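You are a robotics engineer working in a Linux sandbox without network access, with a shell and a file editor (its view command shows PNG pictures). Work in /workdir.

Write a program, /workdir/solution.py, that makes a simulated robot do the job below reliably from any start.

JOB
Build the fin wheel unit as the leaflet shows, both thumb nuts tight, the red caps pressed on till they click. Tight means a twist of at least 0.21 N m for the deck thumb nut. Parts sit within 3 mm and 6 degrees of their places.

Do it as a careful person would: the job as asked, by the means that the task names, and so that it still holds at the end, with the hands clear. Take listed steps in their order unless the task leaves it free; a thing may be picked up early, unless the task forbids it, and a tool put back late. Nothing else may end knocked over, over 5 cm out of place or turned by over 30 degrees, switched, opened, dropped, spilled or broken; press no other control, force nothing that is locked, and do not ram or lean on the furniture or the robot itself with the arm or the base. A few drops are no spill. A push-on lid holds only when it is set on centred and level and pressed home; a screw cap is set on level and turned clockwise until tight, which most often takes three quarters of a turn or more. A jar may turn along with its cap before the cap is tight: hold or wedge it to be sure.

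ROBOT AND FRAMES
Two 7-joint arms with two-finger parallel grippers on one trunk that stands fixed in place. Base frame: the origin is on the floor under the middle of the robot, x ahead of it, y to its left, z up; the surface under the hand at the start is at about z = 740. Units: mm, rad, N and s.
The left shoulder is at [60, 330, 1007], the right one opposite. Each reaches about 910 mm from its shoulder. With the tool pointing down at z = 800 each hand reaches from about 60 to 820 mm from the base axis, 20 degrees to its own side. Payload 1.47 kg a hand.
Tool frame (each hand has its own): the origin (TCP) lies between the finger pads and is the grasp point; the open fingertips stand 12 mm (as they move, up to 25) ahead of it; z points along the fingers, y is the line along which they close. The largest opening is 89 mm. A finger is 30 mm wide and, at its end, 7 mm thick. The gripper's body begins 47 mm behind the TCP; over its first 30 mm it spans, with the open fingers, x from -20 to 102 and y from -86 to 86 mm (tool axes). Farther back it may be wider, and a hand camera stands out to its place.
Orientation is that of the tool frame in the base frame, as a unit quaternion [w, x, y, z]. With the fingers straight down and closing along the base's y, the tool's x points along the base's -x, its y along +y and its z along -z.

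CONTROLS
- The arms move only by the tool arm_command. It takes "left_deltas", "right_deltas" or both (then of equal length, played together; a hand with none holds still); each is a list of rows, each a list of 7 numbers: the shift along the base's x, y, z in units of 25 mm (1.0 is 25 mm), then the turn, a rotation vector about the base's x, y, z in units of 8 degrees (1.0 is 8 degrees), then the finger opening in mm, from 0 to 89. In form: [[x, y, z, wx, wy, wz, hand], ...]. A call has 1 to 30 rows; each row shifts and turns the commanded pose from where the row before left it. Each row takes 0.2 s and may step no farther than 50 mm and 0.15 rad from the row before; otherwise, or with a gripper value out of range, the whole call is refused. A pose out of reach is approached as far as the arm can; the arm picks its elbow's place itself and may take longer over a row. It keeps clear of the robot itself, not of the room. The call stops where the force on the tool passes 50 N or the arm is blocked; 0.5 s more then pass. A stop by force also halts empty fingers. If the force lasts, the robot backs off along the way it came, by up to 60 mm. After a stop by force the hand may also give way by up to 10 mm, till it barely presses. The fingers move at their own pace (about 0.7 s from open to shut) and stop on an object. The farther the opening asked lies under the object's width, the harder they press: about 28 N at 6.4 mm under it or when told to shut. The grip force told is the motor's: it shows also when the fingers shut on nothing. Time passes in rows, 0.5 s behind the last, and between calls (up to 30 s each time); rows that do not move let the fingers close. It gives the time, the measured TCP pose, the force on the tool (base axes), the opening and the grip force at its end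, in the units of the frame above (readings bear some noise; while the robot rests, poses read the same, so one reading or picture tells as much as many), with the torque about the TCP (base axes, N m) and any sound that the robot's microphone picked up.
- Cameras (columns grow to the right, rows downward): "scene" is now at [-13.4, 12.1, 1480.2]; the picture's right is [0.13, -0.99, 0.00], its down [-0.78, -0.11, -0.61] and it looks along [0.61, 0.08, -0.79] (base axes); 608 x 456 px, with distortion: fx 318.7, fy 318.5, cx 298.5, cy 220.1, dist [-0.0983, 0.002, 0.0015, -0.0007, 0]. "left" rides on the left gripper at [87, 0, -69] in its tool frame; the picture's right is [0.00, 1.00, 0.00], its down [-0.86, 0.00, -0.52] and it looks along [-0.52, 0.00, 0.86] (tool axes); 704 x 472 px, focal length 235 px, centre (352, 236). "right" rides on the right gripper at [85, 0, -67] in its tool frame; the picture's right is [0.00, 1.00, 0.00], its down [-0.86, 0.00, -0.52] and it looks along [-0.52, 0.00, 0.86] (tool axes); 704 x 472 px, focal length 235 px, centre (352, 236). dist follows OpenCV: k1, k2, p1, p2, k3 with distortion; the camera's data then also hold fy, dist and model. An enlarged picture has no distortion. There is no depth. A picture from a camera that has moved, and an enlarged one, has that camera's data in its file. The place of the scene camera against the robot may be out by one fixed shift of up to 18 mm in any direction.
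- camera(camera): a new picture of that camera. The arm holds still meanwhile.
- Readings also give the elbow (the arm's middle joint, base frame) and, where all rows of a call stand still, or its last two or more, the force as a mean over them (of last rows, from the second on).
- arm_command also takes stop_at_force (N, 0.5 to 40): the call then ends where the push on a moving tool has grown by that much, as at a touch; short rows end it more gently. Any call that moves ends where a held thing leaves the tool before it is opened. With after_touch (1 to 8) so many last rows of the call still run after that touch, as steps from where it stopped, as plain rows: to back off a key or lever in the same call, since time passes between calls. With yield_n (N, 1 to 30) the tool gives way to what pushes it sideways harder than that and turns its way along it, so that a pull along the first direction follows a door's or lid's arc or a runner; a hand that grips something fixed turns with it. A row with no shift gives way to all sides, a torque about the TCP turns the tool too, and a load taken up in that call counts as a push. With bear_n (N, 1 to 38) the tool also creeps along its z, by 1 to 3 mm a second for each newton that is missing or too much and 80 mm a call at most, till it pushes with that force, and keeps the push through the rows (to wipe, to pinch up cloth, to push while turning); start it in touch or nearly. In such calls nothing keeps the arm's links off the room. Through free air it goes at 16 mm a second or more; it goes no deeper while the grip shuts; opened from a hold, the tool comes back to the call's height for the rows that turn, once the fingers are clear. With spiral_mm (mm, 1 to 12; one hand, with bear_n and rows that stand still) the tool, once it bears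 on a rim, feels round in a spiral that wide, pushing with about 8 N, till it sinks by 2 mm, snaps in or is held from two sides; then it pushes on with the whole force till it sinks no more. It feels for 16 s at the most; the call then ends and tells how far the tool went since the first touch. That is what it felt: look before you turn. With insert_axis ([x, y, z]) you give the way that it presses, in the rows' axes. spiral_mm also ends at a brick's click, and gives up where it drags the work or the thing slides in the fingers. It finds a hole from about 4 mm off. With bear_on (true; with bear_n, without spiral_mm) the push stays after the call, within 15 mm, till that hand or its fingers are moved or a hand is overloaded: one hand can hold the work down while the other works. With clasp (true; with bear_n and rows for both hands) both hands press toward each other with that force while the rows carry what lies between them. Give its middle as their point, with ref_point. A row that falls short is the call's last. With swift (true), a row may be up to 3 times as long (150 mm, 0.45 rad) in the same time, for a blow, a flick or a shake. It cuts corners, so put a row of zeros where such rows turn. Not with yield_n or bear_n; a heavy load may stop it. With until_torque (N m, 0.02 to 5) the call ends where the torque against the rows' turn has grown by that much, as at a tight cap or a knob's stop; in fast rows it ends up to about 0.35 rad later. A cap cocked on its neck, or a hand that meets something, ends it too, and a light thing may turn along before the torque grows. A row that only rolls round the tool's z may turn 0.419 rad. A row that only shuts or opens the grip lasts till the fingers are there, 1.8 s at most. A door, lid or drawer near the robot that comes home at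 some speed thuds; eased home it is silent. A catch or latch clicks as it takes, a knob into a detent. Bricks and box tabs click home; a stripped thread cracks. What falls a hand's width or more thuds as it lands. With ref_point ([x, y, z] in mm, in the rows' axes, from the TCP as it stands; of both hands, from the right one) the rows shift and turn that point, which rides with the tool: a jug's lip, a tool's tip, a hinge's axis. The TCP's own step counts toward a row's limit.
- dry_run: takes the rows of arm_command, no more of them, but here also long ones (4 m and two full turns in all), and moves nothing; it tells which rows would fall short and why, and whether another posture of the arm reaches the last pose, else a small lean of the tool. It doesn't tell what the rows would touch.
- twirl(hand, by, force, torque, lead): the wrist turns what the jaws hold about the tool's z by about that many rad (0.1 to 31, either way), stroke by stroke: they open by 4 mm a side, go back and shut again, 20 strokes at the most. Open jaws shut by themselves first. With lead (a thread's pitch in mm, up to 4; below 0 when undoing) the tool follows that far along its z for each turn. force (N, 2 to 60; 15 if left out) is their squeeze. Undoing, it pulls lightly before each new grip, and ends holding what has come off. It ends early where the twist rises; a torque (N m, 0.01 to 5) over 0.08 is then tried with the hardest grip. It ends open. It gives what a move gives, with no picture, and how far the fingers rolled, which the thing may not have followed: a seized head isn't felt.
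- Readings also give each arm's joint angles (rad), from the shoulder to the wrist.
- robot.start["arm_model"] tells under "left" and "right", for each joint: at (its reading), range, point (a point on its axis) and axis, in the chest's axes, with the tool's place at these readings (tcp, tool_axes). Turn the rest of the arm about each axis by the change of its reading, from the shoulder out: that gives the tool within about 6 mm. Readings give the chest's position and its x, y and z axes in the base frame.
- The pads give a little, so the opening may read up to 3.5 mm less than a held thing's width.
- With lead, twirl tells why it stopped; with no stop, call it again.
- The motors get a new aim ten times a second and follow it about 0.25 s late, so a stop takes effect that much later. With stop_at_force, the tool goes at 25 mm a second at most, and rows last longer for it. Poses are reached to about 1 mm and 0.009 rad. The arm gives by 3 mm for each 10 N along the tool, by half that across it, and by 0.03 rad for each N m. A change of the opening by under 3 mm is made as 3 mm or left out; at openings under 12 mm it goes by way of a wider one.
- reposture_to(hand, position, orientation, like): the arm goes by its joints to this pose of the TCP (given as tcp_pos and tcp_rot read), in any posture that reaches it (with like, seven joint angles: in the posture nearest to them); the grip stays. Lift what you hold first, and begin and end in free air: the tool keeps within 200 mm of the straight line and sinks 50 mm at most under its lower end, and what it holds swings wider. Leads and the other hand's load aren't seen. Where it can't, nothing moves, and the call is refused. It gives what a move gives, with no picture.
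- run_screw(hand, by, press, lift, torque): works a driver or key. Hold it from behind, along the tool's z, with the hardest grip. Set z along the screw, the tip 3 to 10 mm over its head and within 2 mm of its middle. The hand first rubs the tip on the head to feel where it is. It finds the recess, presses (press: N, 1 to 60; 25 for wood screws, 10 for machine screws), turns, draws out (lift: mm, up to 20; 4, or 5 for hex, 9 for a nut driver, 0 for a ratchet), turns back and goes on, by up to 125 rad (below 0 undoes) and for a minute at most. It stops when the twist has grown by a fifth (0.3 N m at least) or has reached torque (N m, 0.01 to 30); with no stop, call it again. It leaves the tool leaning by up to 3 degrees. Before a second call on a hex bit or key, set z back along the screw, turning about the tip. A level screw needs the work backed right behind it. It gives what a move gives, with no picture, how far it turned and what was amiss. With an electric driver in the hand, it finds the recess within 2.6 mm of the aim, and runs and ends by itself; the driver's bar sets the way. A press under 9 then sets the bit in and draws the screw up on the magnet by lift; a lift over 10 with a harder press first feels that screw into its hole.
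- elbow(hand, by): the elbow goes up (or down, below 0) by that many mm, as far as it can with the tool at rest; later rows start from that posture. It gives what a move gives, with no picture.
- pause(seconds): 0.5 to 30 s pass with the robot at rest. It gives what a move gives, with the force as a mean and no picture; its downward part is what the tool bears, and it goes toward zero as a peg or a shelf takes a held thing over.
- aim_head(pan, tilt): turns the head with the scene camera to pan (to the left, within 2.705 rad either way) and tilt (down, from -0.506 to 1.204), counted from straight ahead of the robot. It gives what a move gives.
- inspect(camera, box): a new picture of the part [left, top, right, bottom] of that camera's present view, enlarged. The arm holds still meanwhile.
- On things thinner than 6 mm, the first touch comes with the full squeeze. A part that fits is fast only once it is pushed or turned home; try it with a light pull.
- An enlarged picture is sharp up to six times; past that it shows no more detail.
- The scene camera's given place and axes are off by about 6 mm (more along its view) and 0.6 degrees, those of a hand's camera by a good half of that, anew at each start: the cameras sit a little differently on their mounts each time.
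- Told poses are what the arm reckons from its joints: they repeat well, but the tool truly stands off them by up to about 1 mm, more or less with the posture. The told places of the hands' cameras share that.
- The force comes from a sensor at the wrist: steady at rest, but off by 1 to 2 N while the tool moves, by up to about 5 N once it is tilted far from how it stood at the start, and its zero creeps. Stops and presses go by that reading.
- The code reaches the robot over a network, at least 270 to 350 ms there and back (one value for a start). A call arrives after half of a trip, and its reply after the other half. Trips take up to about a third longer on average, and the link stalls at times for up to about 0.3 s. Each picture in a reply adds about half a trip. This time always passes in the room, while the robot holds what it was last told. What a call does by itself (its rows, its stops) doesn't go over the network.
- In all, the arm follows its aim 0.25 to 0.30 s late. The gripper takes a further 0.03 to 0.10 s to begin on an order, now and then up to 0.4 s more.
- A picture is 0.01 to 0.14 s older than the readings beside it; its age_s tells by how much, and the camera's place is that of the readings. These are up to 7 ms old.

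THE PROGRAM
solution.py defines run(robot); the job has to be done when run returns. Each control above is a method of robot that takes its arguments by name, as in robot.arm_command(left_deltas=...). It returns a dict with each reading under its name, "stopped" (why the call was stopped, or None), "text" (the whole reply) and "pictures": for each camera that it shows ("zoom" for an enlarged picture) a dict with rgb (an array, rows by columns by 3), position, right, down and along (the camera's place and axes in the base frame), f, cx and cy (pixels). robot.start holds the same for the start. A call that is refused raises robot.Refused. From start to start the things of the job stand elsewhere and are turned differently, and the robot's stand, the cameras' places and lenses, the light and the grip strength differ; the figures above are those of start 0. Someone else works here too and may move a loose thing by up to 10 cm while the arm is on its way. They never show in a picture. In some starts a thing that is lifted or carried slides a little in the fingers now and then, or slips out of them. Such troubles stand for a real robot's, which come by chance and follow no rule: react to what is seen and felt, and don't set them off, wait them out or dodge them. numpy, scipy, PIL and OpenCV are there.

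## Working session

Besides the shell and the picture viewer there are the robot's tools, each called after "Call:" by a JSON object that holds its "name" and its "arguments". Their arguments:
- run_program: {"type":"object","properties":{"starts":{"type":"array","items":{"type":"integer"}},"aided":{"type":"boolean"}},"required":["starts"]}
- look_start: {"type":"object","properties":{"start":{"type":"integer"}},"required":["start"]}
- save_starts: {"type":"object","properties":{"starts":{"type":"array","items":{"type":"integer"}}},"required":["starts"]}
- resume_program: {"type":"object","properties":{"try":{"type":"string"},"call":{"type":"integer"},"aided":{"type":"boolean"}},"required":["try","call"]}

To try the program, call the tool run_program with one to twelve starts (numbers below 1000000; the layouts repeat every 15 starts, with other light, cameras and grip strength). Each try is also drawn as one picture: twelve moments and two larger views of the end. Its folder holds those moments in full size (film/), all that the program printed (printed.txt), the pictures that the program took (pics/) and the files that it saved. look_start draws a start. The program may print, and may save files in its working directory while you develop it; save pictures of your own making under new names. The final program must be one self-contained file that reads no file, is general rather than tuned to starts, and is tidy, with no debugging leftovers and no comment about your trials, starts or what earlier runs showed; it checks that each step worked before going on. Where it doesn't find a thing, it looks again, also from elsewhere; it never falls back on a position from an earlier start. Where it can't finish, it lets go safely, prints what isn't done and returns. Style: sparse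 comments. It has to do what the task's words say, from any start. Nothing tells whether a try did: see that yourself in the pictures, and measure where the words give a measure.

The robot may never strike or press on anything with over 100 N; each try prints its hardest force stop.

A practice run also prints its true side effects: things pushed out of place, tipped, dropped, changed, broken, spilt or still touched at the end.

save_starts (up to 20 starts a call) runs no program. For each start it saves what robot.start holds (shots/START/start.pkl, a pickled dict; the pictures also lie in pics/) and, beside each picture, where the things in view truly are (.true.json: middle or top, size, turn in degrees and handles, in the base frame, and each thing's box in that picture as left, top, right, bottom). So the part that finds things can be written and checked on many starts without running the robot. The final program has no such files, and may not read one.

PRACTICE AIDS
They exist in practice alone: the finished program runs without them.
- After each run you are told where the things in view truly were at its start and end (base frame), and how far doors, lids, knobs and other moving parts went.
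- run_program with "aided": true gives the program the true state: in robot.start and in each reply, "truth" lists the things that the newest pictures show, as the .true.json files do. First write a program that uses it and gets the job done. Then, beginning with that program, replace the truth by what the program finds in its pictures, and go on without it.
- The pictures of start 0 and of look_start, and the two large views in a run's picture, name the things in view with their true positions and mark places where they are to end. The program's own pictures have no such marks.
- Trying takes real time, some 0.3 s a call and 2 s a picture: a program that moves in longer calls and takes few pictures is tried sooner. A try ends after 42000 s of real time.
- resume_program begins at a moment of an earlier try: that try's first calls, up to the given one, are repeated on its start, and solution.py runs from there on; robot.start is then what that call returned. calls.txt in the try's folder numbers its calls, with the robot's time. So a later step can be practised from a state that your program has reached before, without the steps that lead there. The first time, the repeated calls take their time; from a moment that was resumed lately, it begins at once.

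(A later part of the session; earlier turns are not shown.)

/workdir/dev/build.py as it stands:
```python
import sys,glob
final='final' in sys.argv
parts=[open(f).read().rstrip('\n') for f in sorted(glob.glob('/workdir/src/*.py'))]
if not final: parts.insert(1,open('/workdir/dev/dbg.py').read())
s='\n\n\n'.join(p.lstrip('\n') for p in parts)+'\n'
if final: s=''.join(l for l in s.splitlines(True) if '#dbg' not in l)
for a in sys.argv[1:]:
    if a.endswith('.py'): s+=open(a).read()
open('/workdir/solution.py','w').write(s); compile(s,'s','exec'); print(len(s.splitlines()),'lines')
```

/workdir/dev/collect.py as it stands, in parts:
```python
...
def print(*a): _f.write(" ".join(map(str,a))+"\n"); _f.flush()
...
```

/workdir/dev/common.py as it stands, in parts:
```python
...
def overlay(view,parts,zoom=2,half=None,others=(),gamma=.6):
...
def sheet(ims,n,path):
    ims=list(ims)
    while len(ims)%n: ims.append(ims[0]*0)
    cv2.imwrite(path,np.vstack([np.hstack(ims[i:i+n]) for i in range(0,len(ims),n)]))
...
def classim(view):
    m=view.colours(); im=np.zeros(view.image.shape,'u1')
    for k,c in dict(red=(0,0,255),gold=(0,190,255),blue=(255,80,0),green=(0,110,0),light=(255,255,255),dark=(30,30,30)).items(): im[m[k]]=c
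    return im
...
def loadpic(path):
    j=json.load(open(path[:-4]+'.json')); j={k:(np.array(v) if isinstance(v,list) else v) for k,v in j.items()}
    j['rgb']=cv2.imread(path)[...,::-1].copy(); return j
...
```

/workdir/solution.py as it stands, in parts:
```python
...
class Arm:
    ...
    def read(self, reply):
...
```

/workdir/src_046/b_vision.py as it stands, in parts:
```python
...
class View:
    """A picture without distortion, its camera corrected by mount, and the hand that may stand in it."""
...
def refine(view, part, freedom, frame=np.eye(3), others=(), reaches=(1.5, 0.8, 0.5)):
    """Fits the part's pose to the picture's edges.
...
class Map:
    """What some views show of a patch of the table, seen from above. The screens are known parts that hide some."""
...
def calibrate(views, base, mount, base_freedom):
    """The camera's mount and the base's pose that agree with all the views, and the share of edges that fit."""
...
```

View /workdir/runs/046_start1021/film.png

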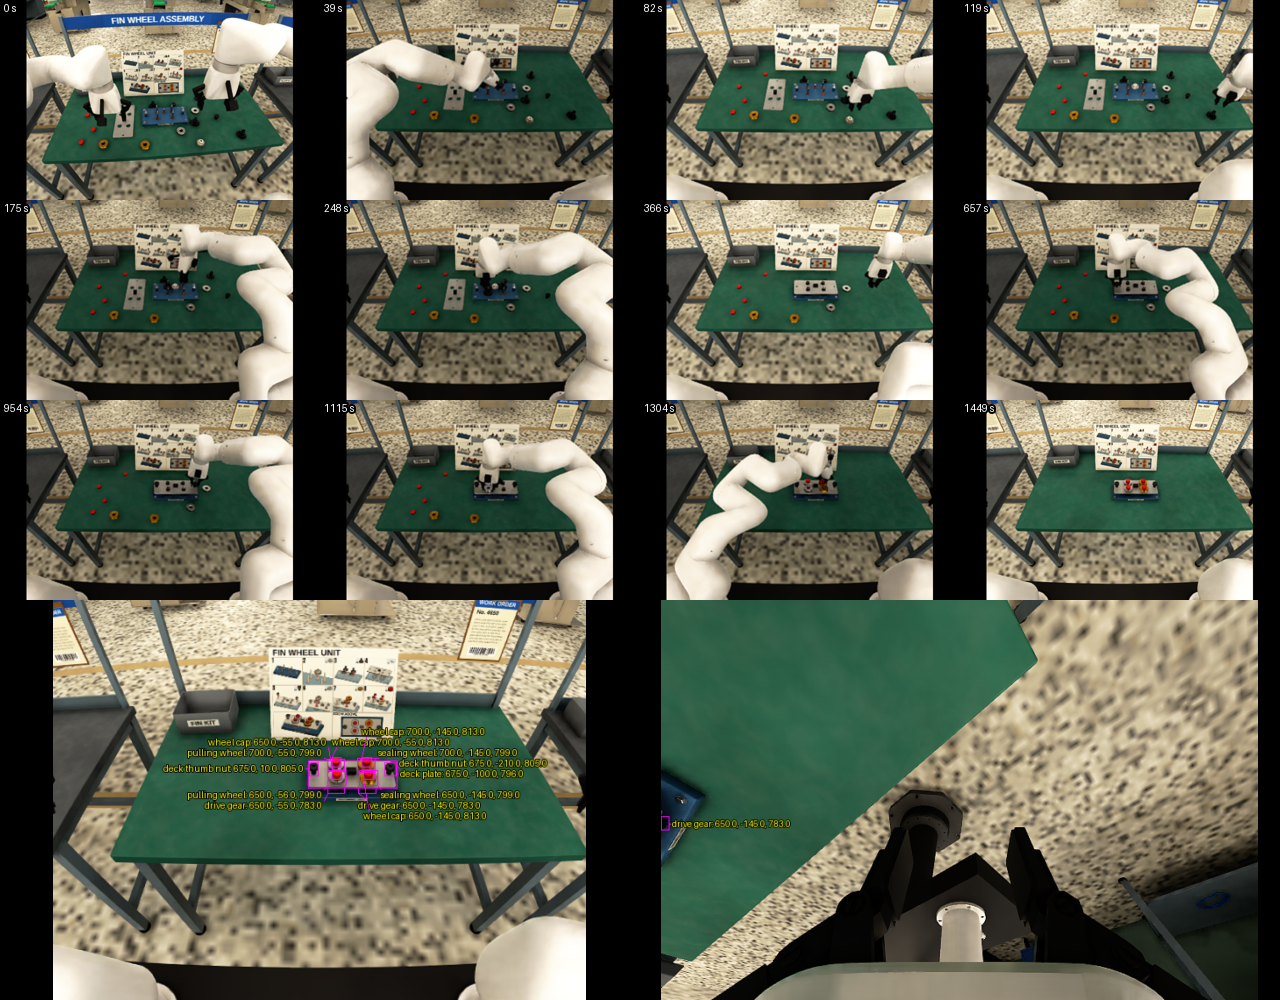

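```bash
cd /workdir && python3 dev/build.py final && grep -n -i -E "dbg|truth|pickle|open\(|debug|todo|trial|start [0-9]" solution.py; awk 'length>120{print FILENAME": "FNR": "length}' solution.py; python3 - <<'E'
import ast,re,collections
src=open('/workdir/solution.py').read(); tree=ast.parse(src)
words=collections.Counter(re.findall(r'[A-Za-z_]\w*',src))
defs=set()
for n in ast.walk(tree):
    if isinstance(n,(ast.FunctionDef,ast.ClassDef)): defs.add(n.name)
    if isinstance(n,ast.Name) and isinstance(n.ctx,ast.Store): defs.add(n.id)
    if isinstance(n,ast.Attribute) and isinstance(n.ctx,ast.Store): defs.add(n.attr)
    if isinstance(n,ast.alias): defs.add((n.asname or n.name))
print('used once:',[d for d in defs if words[d]<2])
for f in ast.walk(tree):
    if isinstance(f,ast.FunctionDef):
        st={n.id for n in ast.walk(f) if isinstance(n,ast.Name) and isinstance(n.ctx,ast.Store)}|{a.arg for a in f.args.args}
        ld={n.id for n in ast.walk(f) if isinstance(n,ast.Name) and isinstance(n.ctx,ast.Load)}
        if st-ld-{'_','self'}: print(f.name,st-ld-{'_','self'})
print(len(src.splitlines()),'lines;',sum(l.strip().startswith('#') for l in src.splitlines()),'comment lines')
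E
grep -n -B3 -A3 "^# ----" solution.py | grep -c "^[0-9]*-$"; grep -n -A8 "def head_views" solution.py; grep -n -A7 "def trust_reading" solution.py; grep -n -A8 "def zoom" solution.py
```

```text
1731 lines
used once: ['run']
1731 lines; 10 comment lines
19
1186:    def head_views(self, points, half=(112, 84)):
1187-        self.use(None)
1188-        for arm in self.arms:
1189-            if abs(arm.joints[1]) > 0.35:
1190-                arm.untwist()
1191-        self.robot.aim_head(pan=0.0, tilt=0.85)
1192-        wide = View(self.robot.camera(camera="scene")["pictures"]["scene"], self.head_mount)
1193-        centres = np.clip(wide.project(np.array(points, float)), half, wide.size - half)
1194-        return [View(self.zoom("scene", centre, half), self.head_mount) for centre in centres]
889:    def trust_reading(self, share):
890-        """Draws the reckoned commanded pose toward the measured one; all the way where they disagree."""
891-        if np.linalg.norm(self.force) > 6 and share < 1:
892-            return
893-        if not self.is_at(self.aim, self.aim_axes, 5, 1.5):
894-            share = 1.0
895-        self.aim = self.aim + share * (self.pos - self.aim)
896-        self.aim_axes = turn(share * turn_of(self.axes @ self.aim_axes.T)) @ self.aim_axes
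1171:    def zoom(self, camera, centre, half):
1172-        reply = self.robot.inspect(camera=camera, box=[int(round(b)) for b in (*(centre - half), *(centre + half))])
1173-        return reply["pictures"]["zoom"]
1174-
1175-    def look(self, arm, middle, radius):
1176-        """An enlarged picture of a ball round a point, from the hand's camera."""
1177-        pos, axes = arm.camera()
1178-        local = (middle - pos) @ axes
1179-        lens = self.robot.start["pictures"][arm.side]
```

```bash
cd /workdir && cp solution.py final_047.py && md5sum solution.py
```

```text
f25a1dfdbc4df06cfec6e061ddad35f1  solution.py
```

Call:
{"name": "run_program", "arguments": {"starts": [1023,1024,1025,1026,1027,1028,1029,1030,1031,1032,1033,1034]}}

```text
start 1023: the simulator could not run this start; take another

start 1024: the program ran to its end; ended at 4258 s after 1764 calls; force stops 0; side effects: fin nut on the floor; picture: runs/047_start1024/film.png
truly, at the start (base frame, mm): drive gear middle [505.0, -284.0, 763.0], turned 180.0 degrees; pulling wheel middle [813.0, 105.0, 747.0], turned -77.0 degrees; drive gear middle [570.0, -418.0, 763.0], turned -156.0 degrees; sealing wheel middle [577.0, 147.0, 747.0], turned -82.0 degrees; drive gear middle [704.0, -125.0, 763.0], turned 30.0 degrees; pulling wheel middle [559.0, -13.0, 747.0], turned 46.0 degrees; drive gear middle [687.0, -245.0, 763.0], turned 134.0 degrees; sealing wheel middle [488.0, 241.0, 747.0], turned 95.0 degrees; idler gear middle [477.0, -4.0, 751.0], turned -85.0 degrees; deck plate middle [690.0, 339.0, 751.0], turned 7.0 degrees; wheel cap middle [694.0, 210.0, 747.0], turned -108.0 degrees; wheel cap middle [569.0, 454.0, 747.0], turned -81.0 degrees; wheel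 cap middle [735.0, 524.0, 747.0], turned 11.0 degrees; wheel cap middle [884.0, 426.0, 747.0], turned 143.0 degrees; deck thumb nut middle [569.0, -249.0, 755.0], turned 89.0 degrees; deck thumb nut middle [585.0, -341.0, 755.0], turned -25.0 degrees
truly, at the end (base frame, mm): 
Looking again: the idler gear is not where it was seen
Looking again: the thumb nut slipped out
Looking again: the thumb nut slipped out
The nut holds against 0.28 N m.
Looking again: no thumb nut is in sight
Looking again: no thumb nut is in sight
Looking again: no thumb nut is in sight
Looking again: no thumb nut is in sight
Looking again: no thumb nut is in sight
Looking again: no thumb nut is in sight
Looking again: no thumb nut is in sight
Looking again: no thumb nut is in sight
Stopped: the thumb nut could not be fitted
Not fitted: thumb nut, pulling wheel, pulling wheel, sealing wheel, sealing wheel, wheel cap, wheel cap, wheel cap, wheel cap

start 1025: the program ran to its end; ended at 1562 s after 520 calls; force stops 0; side effects: none; picture: runs/047_start1025/film.png
truly, at the start (base frame, mm): drive gear middle [650.0, -221.0, 763.0], turned -104.0 degrees; pulling wheel middle [473.0, 6.0, 747.0], turned -68.0 degrees; drive gear middle [634.0, -347.0, 763.0], turned 94.0 degrees; sealing wheel middle [486.0, 113.0, 747.0], turned 115.0 degrees; drive gear middle [494.0, -448.0, 763.0], turned -20.0 degrees; pulling wheel middle [570.0, -233.0, 747.0], turned 167.0 degrees; drive gear middle [581.0, -131.0, 763.0], turned 50.0 degrees; sealing wheel middle [585.0, 371.0, 747.0], turned 70.0 degrees; idler gear middle [754.0, -389.0, 751.0], turned 53.0 degrees; deck plate middle [686.0, 150.0, 751.0], turned -2.0 degrees; wheel cap middle [576.0, 284.0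, 747.0], turned -9.0 degrees; wheel cap middle [478.0, 226.0, 747.0], turned -152.0 degrees; wheel cap middle [544.0, -38.0, 747.0], turned 9.0 degrees; wheel cap middle [862.0, 246.0, 747.0], turned 43.0 degrees; deck thumb nut middle [467.0, -167.0, 755.0], turned -30.0 degrees; deck thumb nut middle [809.0, -164.0, 755.0], turned 174.0 degrees
truly, at the end (base frame, mm): drive gear middle [650.0, -95.0, 783.0], turned -112.0 degrees; pulling wheel middle [700.0, -5.0, 799.0], turned -70.0 degrees; drive gear middle [700.0, -95.0, 783.0], turned 156.0 degrees; sealing wheel middle [700.0, -95.0, 799.0], turned 35.0 degrees; drive gear middle [700.0, -5.0, 783.0], turned 50.0 degrees; pulling wheel middle [650.0, -5.0, 799.0], turned 170.0 degrees; drive gear middle [650.0, -5.0, 783.0], turned 49.0 degrees; sealing wheel middle [650.0, -95.0, 799.0], turned 69.0 degrees; idler gear middle [700.0, -50.0, 771.0], turned 109.0 degrees; deck plate middle [675.0, -50.0, 796.0], turned -90.0 degrees; wheel cap middle [650.0, -5.0, 813.0], turned -33.0 degrees; wheel cap middle [700.0, -95.0, 813.0], turned 176.0 degrees; wheel cap middle [700.0, -5.0, 813.0], turned 17.0 degrees; wheel cap middle [650.0, -95.0, 813.0], turned 15.0 degrees; deck thumb nut middle [675.0, 60.0, 805.0], turned -11.0 degrees; deck thumb nut middle [675.0, -160.0, 805.0], turned 162.0 degrees
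The nut holds against 0.27 N m.
The nut holds against 0.26 N m.
The fin wheel unit is built.

start 1026: the program ran to its end; ended at 1593 s after 547 calls; force stops 0; side effects: none; picture: runs/047_start1026/film.png
truly, at the start (base frame, mm): drive gear middle [582.0, 58.0, 763.0], turned -11.0 degrees; pulling wheel middle [558.0, -296.0, 747.0], turned -155.0 degrees; drive gear middle [439.0, -255.0, 763.0], turned -92.0 degrees; sealing wheel middle [498.0, 137.0, 747.0], turned -31.0 degrees; drive gear middle [785.0, -295.0, 763.0], turned -82.0 degrees; pulling wheel middle [444.0, 41.0, 747.0], turned 150.0 degrees; drive gear middle [672.0, -238.0, 763.0], turned -100.0 degrees; sealing wheel middle [797.0, 17.0, 747.0], turned -111.0 degrees; idler gear middle [609.0, -435.0, 751.0], turned -32.0 degrees; deck plate middle [662.0, 268.0, 751.0], turned 4.0 degrees; wheel cap middle [792.0, 408.0, 747.0], turned -9.0 degrees; wheel cap middle [581.0, 145.0, 747.0], turned -4.0 degrees; wheel cap middle [675.0, 422.0, 747.0], turned 129.0 degrees; wheel cap middle [844.0, 309.0, 747.0], turned 84.0 degrees; deck thumb nut middle [594.0, -113.0, 755.0], turned -68.0 degrees; deck thumb nut middle [468.0, -338.0, 755.0], turned -26.0 degrees
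truly, at the end (base frame, mm): drive gear middle [650.0, -45.0, 783.0], turned -11.0 degrees; pulling wheel middle [650.0, 45.0, 799.0], turned -173.0 degrees; drive gear middle [700.0, 45.0, 783.0], turned -48.0 degrees; sealing wheel middle [700.0, -45.0, 799.0], turned -86.0 degrees; drive gear middle [650.0, 45.0, 783.0], turned -53.0 degrees; pulling wheel middle [700.0, 45.0, 799.0], turned 133.0 degrees; drive gear middle [700.0, -45.0, 783.0], turned -87.0 degrees; sealing wheel middle [650.0, -45.0, 799.0], turned -71.0 degrees; idler gear middle [700.0, 0.0, 771.0], turned 28.0 degrees; deck plate middle [676.0, -1.0, 796.0], turned -90.0 degrees; wheel cap middle [650.0, 45.0, 813.0], turned -41.0 degrees; wheel cap middle [700.0, 45.0, 813.0], turned -8.0 degrees; wheel cap middle [700.0, -45.0, 813.0], turned 89.0 degrees; wheel cap middle [650.0, -45.0, 813.0], turned 52.0 degrees; deck thumb nut middle [675.0, -110.0, 805.0], turned -135.0 degrees; deck thumb nut middle [675.0, 110.0, 805.0], turned 9.0 degrees
Looking again: the deck plate slipped out
The nut holds against 0.29 N m.
The nut holds against 0.31 N m.
The fin wheel unit is built.

start 1027: the program ran to its end; ended at 1707 s after 577 calls; force stops 0; side effects: none; picture: runs/047_start1027/film.png
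truly, at the start (base frame, mm): drive gear middle [552.0, -167.0, 763.0], turned -69.0 degrees; pulling wheel middle [455.0, 114.0, 747.0], turned 139.0 degrees; drive gear middle [739.0, -292.0, 763.0], turned 12.0 degrees; sealing wheel middle [473.0, 195.0, 747.0], turned -22.0 degrees; drive gear middle [777.0, -477.0, 763.0], turned 100.0 degrees; pulling wheel middle [480.0, -422.0, 747.0], turned -151.0 degrees; drive gear middle [761.0, -377.0, 763.0], turned -170.0 degrees; sealing wheel middle [445.0, 18.0, 747.0], turned -111.0 degrees; idler gear middle [627.0, -359.0, 751.0], turned 89.0 degrees; deck plate middle [655.0, 181.0, 751.0], turned -9.0 degrees; wheel cap middle [575.0, -12.0, 747.0], turned -62.0 degrees; wheel cap middle [779.0, 38.0, 747.0], turned 98.0 degrees; wheel cap middle [572.0, 326.0, 747.0], turned -131.0 degrees; wheel cap middle [658.0, 362.0, 747.0], turned 116.0 degrees; deck thumb nut middle [759.0, -222.0, 755.0], turned -2.0 degrees; deck thumb nut middle [899.0, -382.0, 755.0], turned -134.0 degrees
truly, at the end (base frame, mm): drive gear middle [700.0, -55.0, 783.0], turned -32.0 degrees; pulling wheel middle [700.0, -55.0, 799.0], turned 88.0 degrees; drive gear middle [650.0, -55.0, 783.0], turned 7.0 degrees; sealing wheel middle [650.0, -145.0, 799.0], turned -53.0 degrees; drive gear middle [650.0, -145.0, 783.0], turned 128.0 degrees; pulling wheel middle [650.0, -55.0, 799.0], turned -173.0 degrees; drive gear middle [700.0, -145.0, 783.0], turned -154.0 degrees; sealing wheel middle [700.0, -145.0, 799.0], turned -153.0 degrees; idler gear middle [700.0, -100.0, 771.0], turned 138.0 degrees; deck plate middle [675.0, -99.0, 796.0], turned -90.0 degrees; wheel cap middle [700.0, -55.0, 813.0], turned -38.0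 degrees; wheel cap middle [650.0, -145.0, 813.0], turned 138.0 degrees; wheel cap middle [700.0, -145.0, 813.0], turned -169.0 degrees; wheel cap middle [650.0, -55.0, 813.0], turned 80.0 degrees; deck thumb nut middle [675.0, -210.0, 805.0], turned 1.0 degrees; deck thumb nut middle [675.0, 10.0, 805.0], turned -137.0 degrees
Looking again: the drive gear is not where it was seen
The nut holds against 0.26 N m.
The nut holds against 0.27 N m.
The fin wheel unit is built.

start 1028: the simulator could not run this start; take another

start 1029: the program ran to its end; ended at 86 s after 36 calls; force stops 0; side effects: none; picture: runs/047_start1029/film.png
truly, at the start (base frame, mm): drive gear middle [494.0, 64.0, 763.0], turned 108.0 degrees; pulling wheel middle [556.0, -177.0, 747.0], turned -87.0 degrees; drive gear middle [667.0, -347.0, 763.0], turned -91.0 degrees; sealing wheel middle [557.0, 169.0, 747.0], turned -116.0 degrees; drive gear middle [569.0, -339.0, 763.0], turned -12.0 degrees; pulling wheel middle [524.0, -63.0, 747.0], turned -134.0 degrees; drive gear middle [764.0, -275.0, 763.0], turned -170.0 degrees; sealing wheel middle [783.0, 114.0, 747.0], turned 99.0 degrees; idler gear middle [770.0, -79.0, 751.0], turned -20.0 degrees; deck plate middle [666.0, 300.0, 751.0], turned -1.0 degrees; wheel cap middle [733.0, 398.0, 747.0], turned -159.0 degrees; wheel cap middle [463.0, 155.0, 747.0], turned 61.0 degrees; wheel cap middle [494.0, 322.0, 747.0], turned 130.0 degrees; wheel cap middle [713.0, 477.0, 747.0], turned 154.0 degrees; deck thumb nut middle [667.0, -111.0, 755.0], turned -15.0 degrees; deck thumb nut middle [539.0, -254.0, 755.0], turned -88.0 degrees
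truly, at the end (base frame, mm): drive gear middle [494.0, 64.0, 763.0], turned 108.0 degrees; pulling wheel middle [556.0, -177.0, 747.0], turned -87.0 degrees; drive gear middle [667.0, -347.0, 763.0], turned -91.0 degrees; sealing wheel middle [557.0, 169.0, 747.0], turned -116.0 degrees; drive gear middle [569.0, -339.0, 763.0], turned -12.0 degrees; pulling wheel middle [524.0, -63.0, 747.0], turned -134.0 degrees; drive gear middle [764.0, -275.0, 763.0], turned -170.0 degrees; sealing wheel middle [783.0, 114.0, 747.0], turned 99.0 degrees; idler gear middle [770.0, -79.0, 751.0], turned -20.0 degrees; deck plate middle [666.0, 300.0, 751.0], turned -1.0 degrees; wheel cap middle [733.0, 398.0, 747.0], turned -159.0 degrees; wheel cap middle [463.0, 155.0, 747.0], turned 61.0 degrees; wheel cap middle [494.0, 322.0, 747.0], turned 130.0 degrees; wheel cap middle [713.0, 477.0, 747.0], turned 154.0 degrees; deck thumb nut middle [667.0, -111.0, 755.0], turned -15.0 degrees; deck thumb nut middle [539.0, -254.0, 755.0], turned -88.0 degrees
Stopped: the base's pins can't be made out
Not fitted: idler gear, drive gear, drive gear, drive gear, drive gear, deck plate, thumb nut, thumb nut, pulling wheel, pulling wheel, sealing wheel, sealing wheel, wheel cap, wheel cap, wheel cap, wheel cap

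start 1030: the program ran to its end; ended at 1748 s after 579 calls; force stops 0; side effects: none; picture: runs/047_start1030/film.png
truly, at the start (base frame, mm): drive gear middle [687.0, -278.0, 763.0], turned -170.0 degrees; pulling wheel middle [549.0, -97.0, 747.0], turned -3.0 degrees; drive gear middle [632.0, -388.0, 763.0], turned 160.0 degrees; sealing wheel middle [810.0, -50.0, 747.0], turned 113.0 degrees; drive gear middle [811.0, -210.0, 763.0], turned 93.0 degrees; pulling wheel middle [521.0, -10.0, 747.0], turned 52.0 degrees; drive gear middle [725.0, -404.0, 763.0], turned 46.0 degrees; sealing wheel middle [525.0, -233.0, 747.0], turned 95.0 degrees; idler gear middle [479.0, -141.0, 751.0], turned 0.0 degrees; deck plate middle [591.0, 129.0, 751.0], turned 3.0 degrees; wheel cap middle [593.0, 281.0, 747.0], turned -160.0 degrees; wheel cap middle [488.0, 256.0, 747.0], turned -43.0 degrees; wheel cap middle [495.0, 338.0, 747.0], turned -130.0 degrees; wheel cap middle [774.0, 172.0, 747.0], turned -56.0 degrees; deck thumb nut middle [549.0, -387.0, 755.0], turned 86.0 degrees; deck thumb nut middle [577.0, -533.0, 755.0], turned -108.0 degrees
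truly, at the end (base frame, mm): drive gear middle [700.0, -145.0, 783.0], turned -119.0 degrees; pulling wheel middle [650.0, -55.0, 799.0], turned -65.0 degrees; drive gear middle [700.0, -55.0, 783.0], turned -138.0 degrees; sealing wheel middle [650.0, -145.0, 799.0], turned 135.0 degrees; drive gear middle [650.0, -145.0, 783.0], turned 76.0 degrees; pulling wheel middle [700.0, -55.0, 799.0], turned 42.0 degrees; drive gear middle [650.0, -55.0, 783.0], turned 55.0 degrees; sealing wheel middle [700.0, -145.0, 799.0], turned 61.0 degrees; idler gear middle [700.0, -100.0, 771.0], turned -21.0 degrees; deck plate middle [675.0, -101.0, 796.0], turned 90.0 degrees; wheel cap middle [650.0, -55.0, 813.0], turned 172.0 degrees; wheel cap middle [700.0, -55.0, 813.0], turned -71.0 degrees; wheel cap middle [700.0, -145.0, 813.0], turned -169.0 degrees; wheel cap middle [650.0, -145.0, 813.0], turned -84.0 degrees; deck thumb nut middle [675.0, -210.0, 805.0], turned 95.0 degrees; deck thumb nut middle [675.0, 10.0, 805.0], turned -66.0 degrees
Looking again: the idler gear is not where it was seen
The pads slip on the nut at 0.20 N m, so its tightness is not confirmed.
The nut holds against 0.21 N m.
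The fin wheel unit is built.

start 1031: the program ran to its end; ended at 1438 s after 492 calls; force stops 0; side effects: none; picture: runs/047_start1031/film.png
truly, at the start (base frame, mm): drive gear middle [547.0, -119.0, 763.0], turned 10.0 degrees; pulling wheel middle [542.0, -211.0, 747.0], turned 19.0 degrees; drive gear middle [429.0, -75.0, 763.0], turned 95.0 degrees; sealing wheel middle [482.0, 433.0, 747.0], turned 16.0 degrees; drive gear middle [673.0, -276.0, 763.0], turned 6.0 degrees; pulling wheel middle [774.0, -132.0, 747.0], turned 144.0 degrees; drive gear middle [631.0, -368.0, 763.0], turned -61.0 degrees; sealing wheel middle [537.0, -2.0, 747.0], turned -86.0 degrees; idler gear middle [761.0, -372.0, 751.0], turned 97.0 degrees; deck plate middle [594.0, 244.0, 751.0], turned 12.0 degrees; wheel cap middle [787.0, 132.0, 747.0], turned -157.0 degrees; wheel cap middle [550.0, 390.0, 747.0], turned 180.0 degrees; wheel cap middle [881.0, 406.0, 747.0], turned -28.0 degrees; wheel cap middle [781.0, 297.0, 747.0], turned -55.0 degrees; deck thumb nut middle [517.0, -290.0, 755.0], turned -50.0 degrees; deck thumb nut middle [454.0, -215.0, 755.0], turned -63.0 degrees
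truly, at the end (base frame, mm): drive gear middle [700.0, 45.0, 783.0], turned 39.0 degrees; pulling wheel middle [700.0, 45.0, 799.0], turned 39.0 degrees; drive gear middle [650.0, -45.0, 783.0], turned 59.0 degrees; sealing wheel middle [650.0, -45.0, 799.0], turned -1.0 degrees; drive gear middle [700.0, -45.0, 783.0], turned 23.0 degrees; pulling wheel middle [650.0, 45.0, 799.0], turned 131.0 degrees; drive gear middle [650.0, 45.0, 783.0], turned -49.0 degrees; sealing wheel middle [700.0, -45.0, 799.0], turned -156.0 degrees; idler gear middle [700.0, 0.0, 771.0], turned 139.0 degrees; deck plate middle [675.0, 0.0, 796.0], turned -90.0 degrees; wheel cap middle [650.0, 45.0, 813.0], turned -173.0 degrees; wheel cap middle [700.0, 45.0, 813.0], turned 147.0 degrees; wheel cap middle [650.0, -45.0, 813.0], turned -83.0 degrees; wheel cap middle [700.0, -45.0, 813.0], turned -83.0 degrees; deck thumb nut middle [675.0, -110.0, 805.0], turned -48.0 degrees; deck thumb nut middle [675.0, 110.0, 805.0], turned -37.0 degrees
The nut holds against 0.28 N m.
The nut holds against 0.29 N m.
The fin wheel unit is built.

start 1032: the program ran to its end; ended at 1622 s after 533 calls; force stops 0; side effects: none; picture: runs/047_start1032/film.png
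truly, at the start (base frame, mm): drive gear middle [799.0, -324.0, 763.0], turned 65.0 degrees; pulling wheel middle [794.0, -1.0, 747.0], turned 23.0 degrees; drive gear middle [537.0, -473.0, 763.0], turned -56.0 degrees; sealing wheel middle [575.0, -148.0, 747.0], turned -88.0 degrees; drive gear middle [653.0, -263.0, 763.0], turned 170.0 degrees; pulling wheel middle [685.0, -341.0, 747.0], turned 89.0 degrees; drive gear middle [497.0, -227.0, 763.0], turned 16.0 degrees; sealing wheel middle [484.0, -100.0, 747.0], turned 157.0 degrees; idler gear middle [747.0, -416.0, 751.0], turned -93.0 degrees; deck plate middle [644.0, 145.0, 751.0], turned 0.0 degrees; wheel cap middle [652.0, 55.0, 747.0], turned 90.0 degrees; wheel cap middle [559.0, 29.0, 747.0], turned -123.0 degrees; wheel cap middle [557.0, 265.0, 747.0], turned 59.0 degrees; wheel cap middle [776.0, 320.0, 747.0], turned -36.0 degrees; deck thumb nut middle [458.0, -522.0, 755.0], turned 59.0 degrees; deck thumb nut middle [487.0, -391.0, 755.0], turned 143.0 degrees
truly, at the end (base frame, mm): drive gear middle [650.0, -145.0, 783.0], turned 113.0 degrees; pulling wheel middle [650.0, -55.0, 799.0], turned 21.0 degrees; sealing wheel middle [650.0, -145.0, 799.0], turned -67.0 degrees; drive gear middle [650.0, -55.0, 783.0], turned 82.0 degrees; pulling wheel middle [700.0, -55.0, 799.0], turned 114.0 degrees; drive gear middle [700.0, -55.0, 783.0], turned 54.0 degrees; sealing wheel middle [700.0, -146.0, 799.0], turned 141.0 degrees; idler gear middle [700.0, -100.0, 771.0], turned -36.0 degrees; deck plate middle [675.0, -101.0, 796.0], turned 90.0 degrees; wheel cap middle [650.0, -145.0, 813.0], turned 13.0 degrees; wheel cap middle [700.0, -55.0, 813.0], turned -135.0 degrees;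 wheel cap middle [700.0, -145.0, 813.0], turned 23.0 degrees; wheel cap middle [650.0, -55.0, 813.0], turned -68.0 degrees; deck thumb nut middle [675.0, -210.0, 805.0], turned 82.0 degrees; deck thumb nut middle [675.0, 10.0, 805.0], turned 172.0 degrees
The nut holds against 0.24 N m.
The nut holds against 0.23 N m.
The fin wheel unit is built.

start 1033: the program ran to its end; ended at 1874 s after 648 calls; force stops 0; side effects: none; picture: runs/047_start1033/film.png
truly, at the start (base frame, mm): drive gear middle [491.0, -313.0, 763.0], turned -67.0 degrees; pulling wheel middle [642.0, -170.0, 747.0], turned -37.0 degrees; drive gear middle [704.0, -274.0, 763.0], turned 3.0 degrees; sealing wheel middle [474.0, 157.0, 747.0], turned 17.0 degrees; drive gear middle [509.0, -183.0, 763.0], turned -92.0 degrees; pulling wheel middle [462.0, -102.0, 747.0], turned 91.0 degrees; drive gear middle [737.0, -170.0, 763.0], turned -162.0 degrees; sealing wheel middle [538.0, -27.0, 747.0], turned -17.0 degrees; idler gear middle [728.0, -439.0, 751.0], turned 98.0 degrees; deck plate middle [663.0, 246.0, 751.0], turned 7.0 degrees; wheel cap middle [547.0, 50.0, 747.0], turned 92.0 degrees; wheel cap middle [609.0, 354.0, 747.0], turned 160.0 degrees; wheel cap middle [839.0, 48.0, 747.0], turned -106.0 degrees; wheel cap middle [480.0, 369.0, 747.0], turned 120.0 degrees; deck thumb nut middle [558.0, -102.0, 755.0], turned -143.0 degrees; deck thumb nut middle [852.0, -272.0, 755.0], turned 104.0 degrees
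truly, at the end (base frame, mm): drive gear middle [700.0, 45.0, 783.0], turned -16.0 degrees; pulling wheel middle [650.0, 45.0, 799.0], turned 6.0 degrees; drive gear middle [650.0, 45.0, 783.0], turned 6.0 degrees; sealing wheel middle [700.0, -45.0, 799.0], turned -23.0 degrees; drive gear middle [700.0, -45.0, 783.0], turned -83.0 degrees; pulling wheel middle [700.0, 45.0, 799.0], turned 103.0 degrees; drive gear middle [650.0, -45.0, 783.0], turned 73.0 degrees; sealing wheel middle [650.0, -45.0, 799.0], turned -47.0 degrees; idler gear middle [700.0, 0.0, 771.0], turned 140.0 degrees; deck plate middle [676.0, 0.0, 796.0], turned -90.0 degrees; wheel cap middle [700.0, 45.0, 813.0], turned 96.0 degrees; wheel cap middle [650.0, 45.0, 813.0], turned 132.0 degrees; wheel cap middle [650.0, -45.0, 813.0], turned -103.0 degrees; wheel cap middle [700.0, -45.0, 813.0], turned 84.0 degrees; deck thumb nut middle [675.0, 110.0, 805.0], turned -132.0 degrees; deck thumb nut middle [675.0, -110.0, 805.0], turned 106.0 degrees
Looking again: the drive gear slipped out
The nut holds against 0.25 N m.
Looking again: the thumb nut is not where it was seen
Looking again: the right arm falls short
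The nut holds against 0.24 N m.
The fin wheel unit is built.

start 1034: the program ran to its end; ended at 1741 s after 573 calls; force stops 0; side effects: none; picture: runs/047_start1034/film.png
truly, at the start (base frame, mm): drive gear middle [494.0, -39.0, 763.0], turned 13.0 degrees; pulling wheel middle [468.0, -150.0, 747.0], turned 79.0 degrees; drive gear middle [503.0, -277.0, 763.0], turned 39.0 degrees; sealing wheel middle [498.0, 53.0, 747.0], turned 150.0 degrees; drive gear middle [606.0, -325.0, 763.0], turned -32.0 degrees; pulling wheel middle [569.0, -143.0, 747.0], turned -67.0 degrees; drive gear middle [555.0, -412.0, 763.0], turned -11.0 degrees; sealing wheel middle [585.0, 7.0, 747.0], turned 126.0 degrees; idler gear middle [754.0, -252.0, 751.0], turned -171.0 degrees; deck plate middle [683.0, 150.0, 751.0], turned 3.0 degrees; wheel cap middle [553.0, 308.0, 747.0], turned 126.0 degrees; wheel cap middle [739.0, 251.0, 747.0], turned 126.0 degrees; wheel cap middle [651.0, 345.0, 747.0], turned -126.0 degrees; wheel cap middle [466.0, 193.0, 747.0], turned 160.0 degrees; deck thumb nut middle [773.0, -91.0, 755.0], turned 63.0 degrees; deck thumb nut middle [773.0, -384.0, 755.0], turned -110.0 degrees
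truly, at the end (base frame, mm): drive gear middle [700.0, -55.0, 783.0], turned 36.0 degrees; pulling wheel middle [650.0, -55.0, 799.0], turned 52.0 degrees; drive gear middle [700.0, -146.0, 783.0], turned 96.0 degrees; sealing wheel middle [700.0, -146.0, 799.0], turned 97.0 degrees; drive gear middle [650.0, -145.0, 783.0], turned -33.0 degrees; pulling wheel middle [700.0, -55.0, 799.0], turned -83.0 degrees; drive gear middle [650.0, -55.0, 783.0], turned -8.0 degrees; sealing wheel middle [650.0, -145.0, 799.0], turned 147.0 degrees; idler gear middle [700.0, -100.0, 771.0], turned -83.0 degrees; deck plate middle [675.0, -100.0, 796.0], turned 90.0 degrees; wheel cap middle [700.0, -145.0, 813.0], turned 93.0 degrees; wheel cap middle [650.0, -145.0, 813.0], turned 95.0 degrees; wheel cap middle [650.0, -55.0, 813.0], turned -159.0 degrees; wheel cap middle [700.0, -55.0, 813.0], turned 132.0 degrees; deck thumb nut middle [675.0, -210.0, 805.0], turned 59.0 degrees; deck thumb nut middle [675.0, 10.0, 805.0], turned -70.0 degrees
The nut holds against 0.26 N m.
The nut holds against 0.27 N m.
Looking again: the pulling wheel is not where it was seen
The fin wheel unit is built.
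```

```bash
cd /workdir; ls runs/047_start1029/pics | grep png | tr '\n' ' '; python3 - <<'E'
exec(open('/workdir/dev/common.py').read())
fs=sorted(glob.glob('/workdir/runs/047_start1029/pics/*zoom*.png'))
sheet([cv2.resize(cv2.imread(f),(400,280),interpolation=cv2.INTER_AREA) for f in fs][:16],4,'/workdir/dev/o.png'); print(len(fs))
E
```

```text
000_left.png 000_right.png 000_scene.png 011_scene.png 012_zoom.png 013_zoom.png 014_zoom.png 017_zoom.png 019_zoom.png 022_zoom.png 024_zoom.png 030_zoom.png 032_zoom.png 035_zoom.png 037_zoom.png 040_zoom.png 042_zoom.png 045_zoom.png 14
```

View /workdir/dev/o.png

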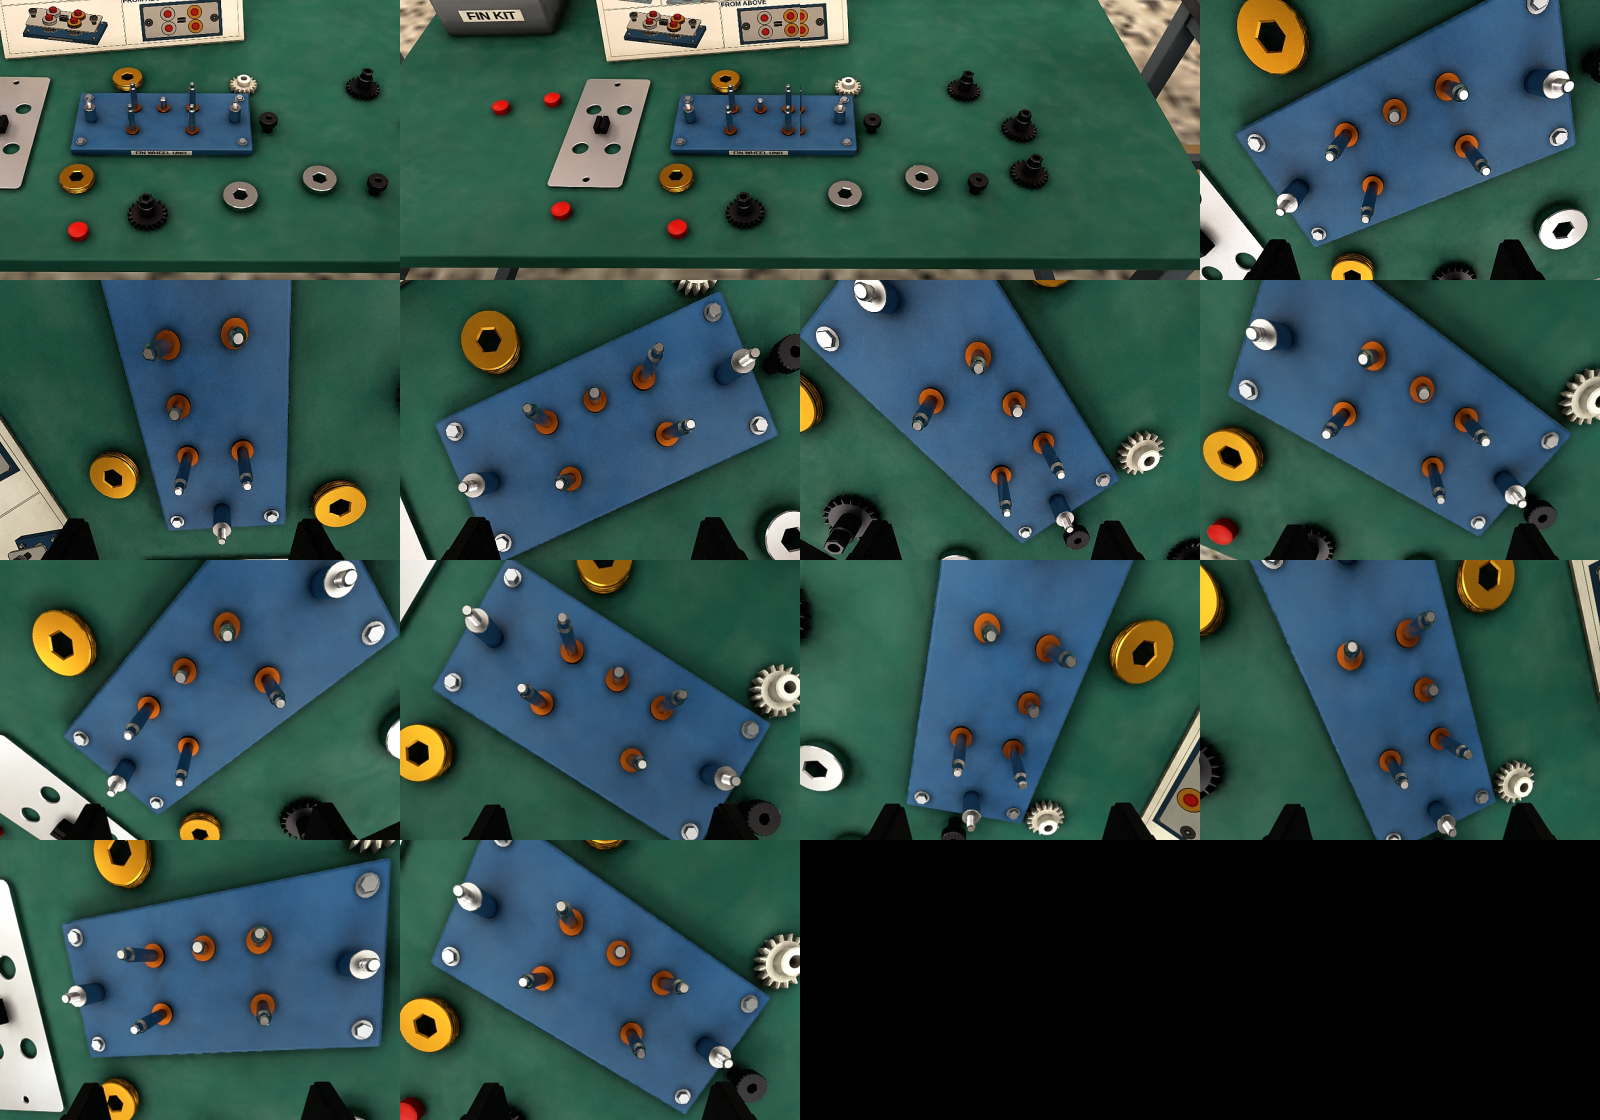

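```bash
cd /workdir && cat > dev/t34.py <<'E'
exec(open('/workdir/dev/common.py').read())
fs=sorted(glob.glob('/workdir/runs/047_start1029/pics/*zoom*.png'))
P=[loadpic(f) for f in fs]
hv=[View(p,np.zeros(6)) for p in P[:3]]
base=Map(hv,(400,-500),(950,500)).base(); print('head',base.pos,base.yaw,base.fit)
L=[View(p,np.zeros(6)) for p in P[3:7]]
m,base,g=calibrate(L,base,np.zeros(6),(50,50,.7,10)); print('left',m,base.pos,base.yaw,g)
R=[View(p,np.zeros(6)) for p in P[7:]]
ims=[]
for v in R:
    guess=Map([v],base.pos[:2]-(140,200),base.pos[:2]+(140,200)).base()
    if not guess: print('no guess'); ims.append(cv2.resize(classim(v),(400,280))); continue
    a=refine(v,guess,(10,10,20,0,0,5),reaches=(5,4,3)); b=refine(v,a,(10,10,20,1,1,5),reaches=(3,2,1,.6))
    print(guess.pos,round(guess.yaw),round(guess.fit,2),'|',a.pos,round(a.fit,2),'|',b.pos,round(b.yaw,1),round(b.fit,2))
    ims.append(cv2.resize(overlay(v,[b]),(400,280),interpolation=cv2.INTER_AREA))
m,b2,g=calibrate(R,base,np.zeros(6),(50,50,.7,10)); print('right',m[:3],m[3:]*1000,b2.pos,b2.yaw,g)
ims.append(cv2.resize(classim(R[0]),(400,280)))
sheet(ims,4,'dev/o.png')
E
python3 dev/t34.py
```

```text
head [684.  56. 740.] -2.0 0.6930598
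left [ 2.42  0.14  2.21 -0.01  0.    0.  ] [674.82  49.97 740.34] 0.036994160712913386 4
[674.82  45.97 740.  ] 0 0.77 | [675.36  45.29 741.47] 0.85 | [675.12  45.14 741.53] 0.3 1.0
[672.82  45.97 740.  ] 2 0.77 | [671.41  47.48 740.98] 0.94 | [671.31  47.61 740.98] 0.3 0.98
[672.82  45.97 740.  ] 0 0.79 | [673.9   46.5  740.55] 0.88 | [673.69  46.38 740.62] 0.4 0.96
[678.82  47.97 740.  ] 2 0.8 | [678.34  48.15 742.21] 0.73 | [678.49  47.68 741.9 ] 0.2 0.95
[676.82  47.97 740.  ] 2 0.79 | [676.51  47.09 742.39] 0.8 | [676.46  46.79 742.18] 0.2 0.97
[672.82  45.97 740.  ] 2 0.77 | [672.22  46.78 740.36] 0.97 | [672.05  46.82 740.42] 0.5 0.96
[674.82  45.97 740.  ] 0 0.8 | [674.7   45.82 741.03] 0.87 | [674.49  45.67 741.06] 0.4 0.98
right [-3.06 -1.06  0.56] [ 4.43  0.16 -0.42] [674.59  49.3  740.37] 0.3843832278773737 2
```

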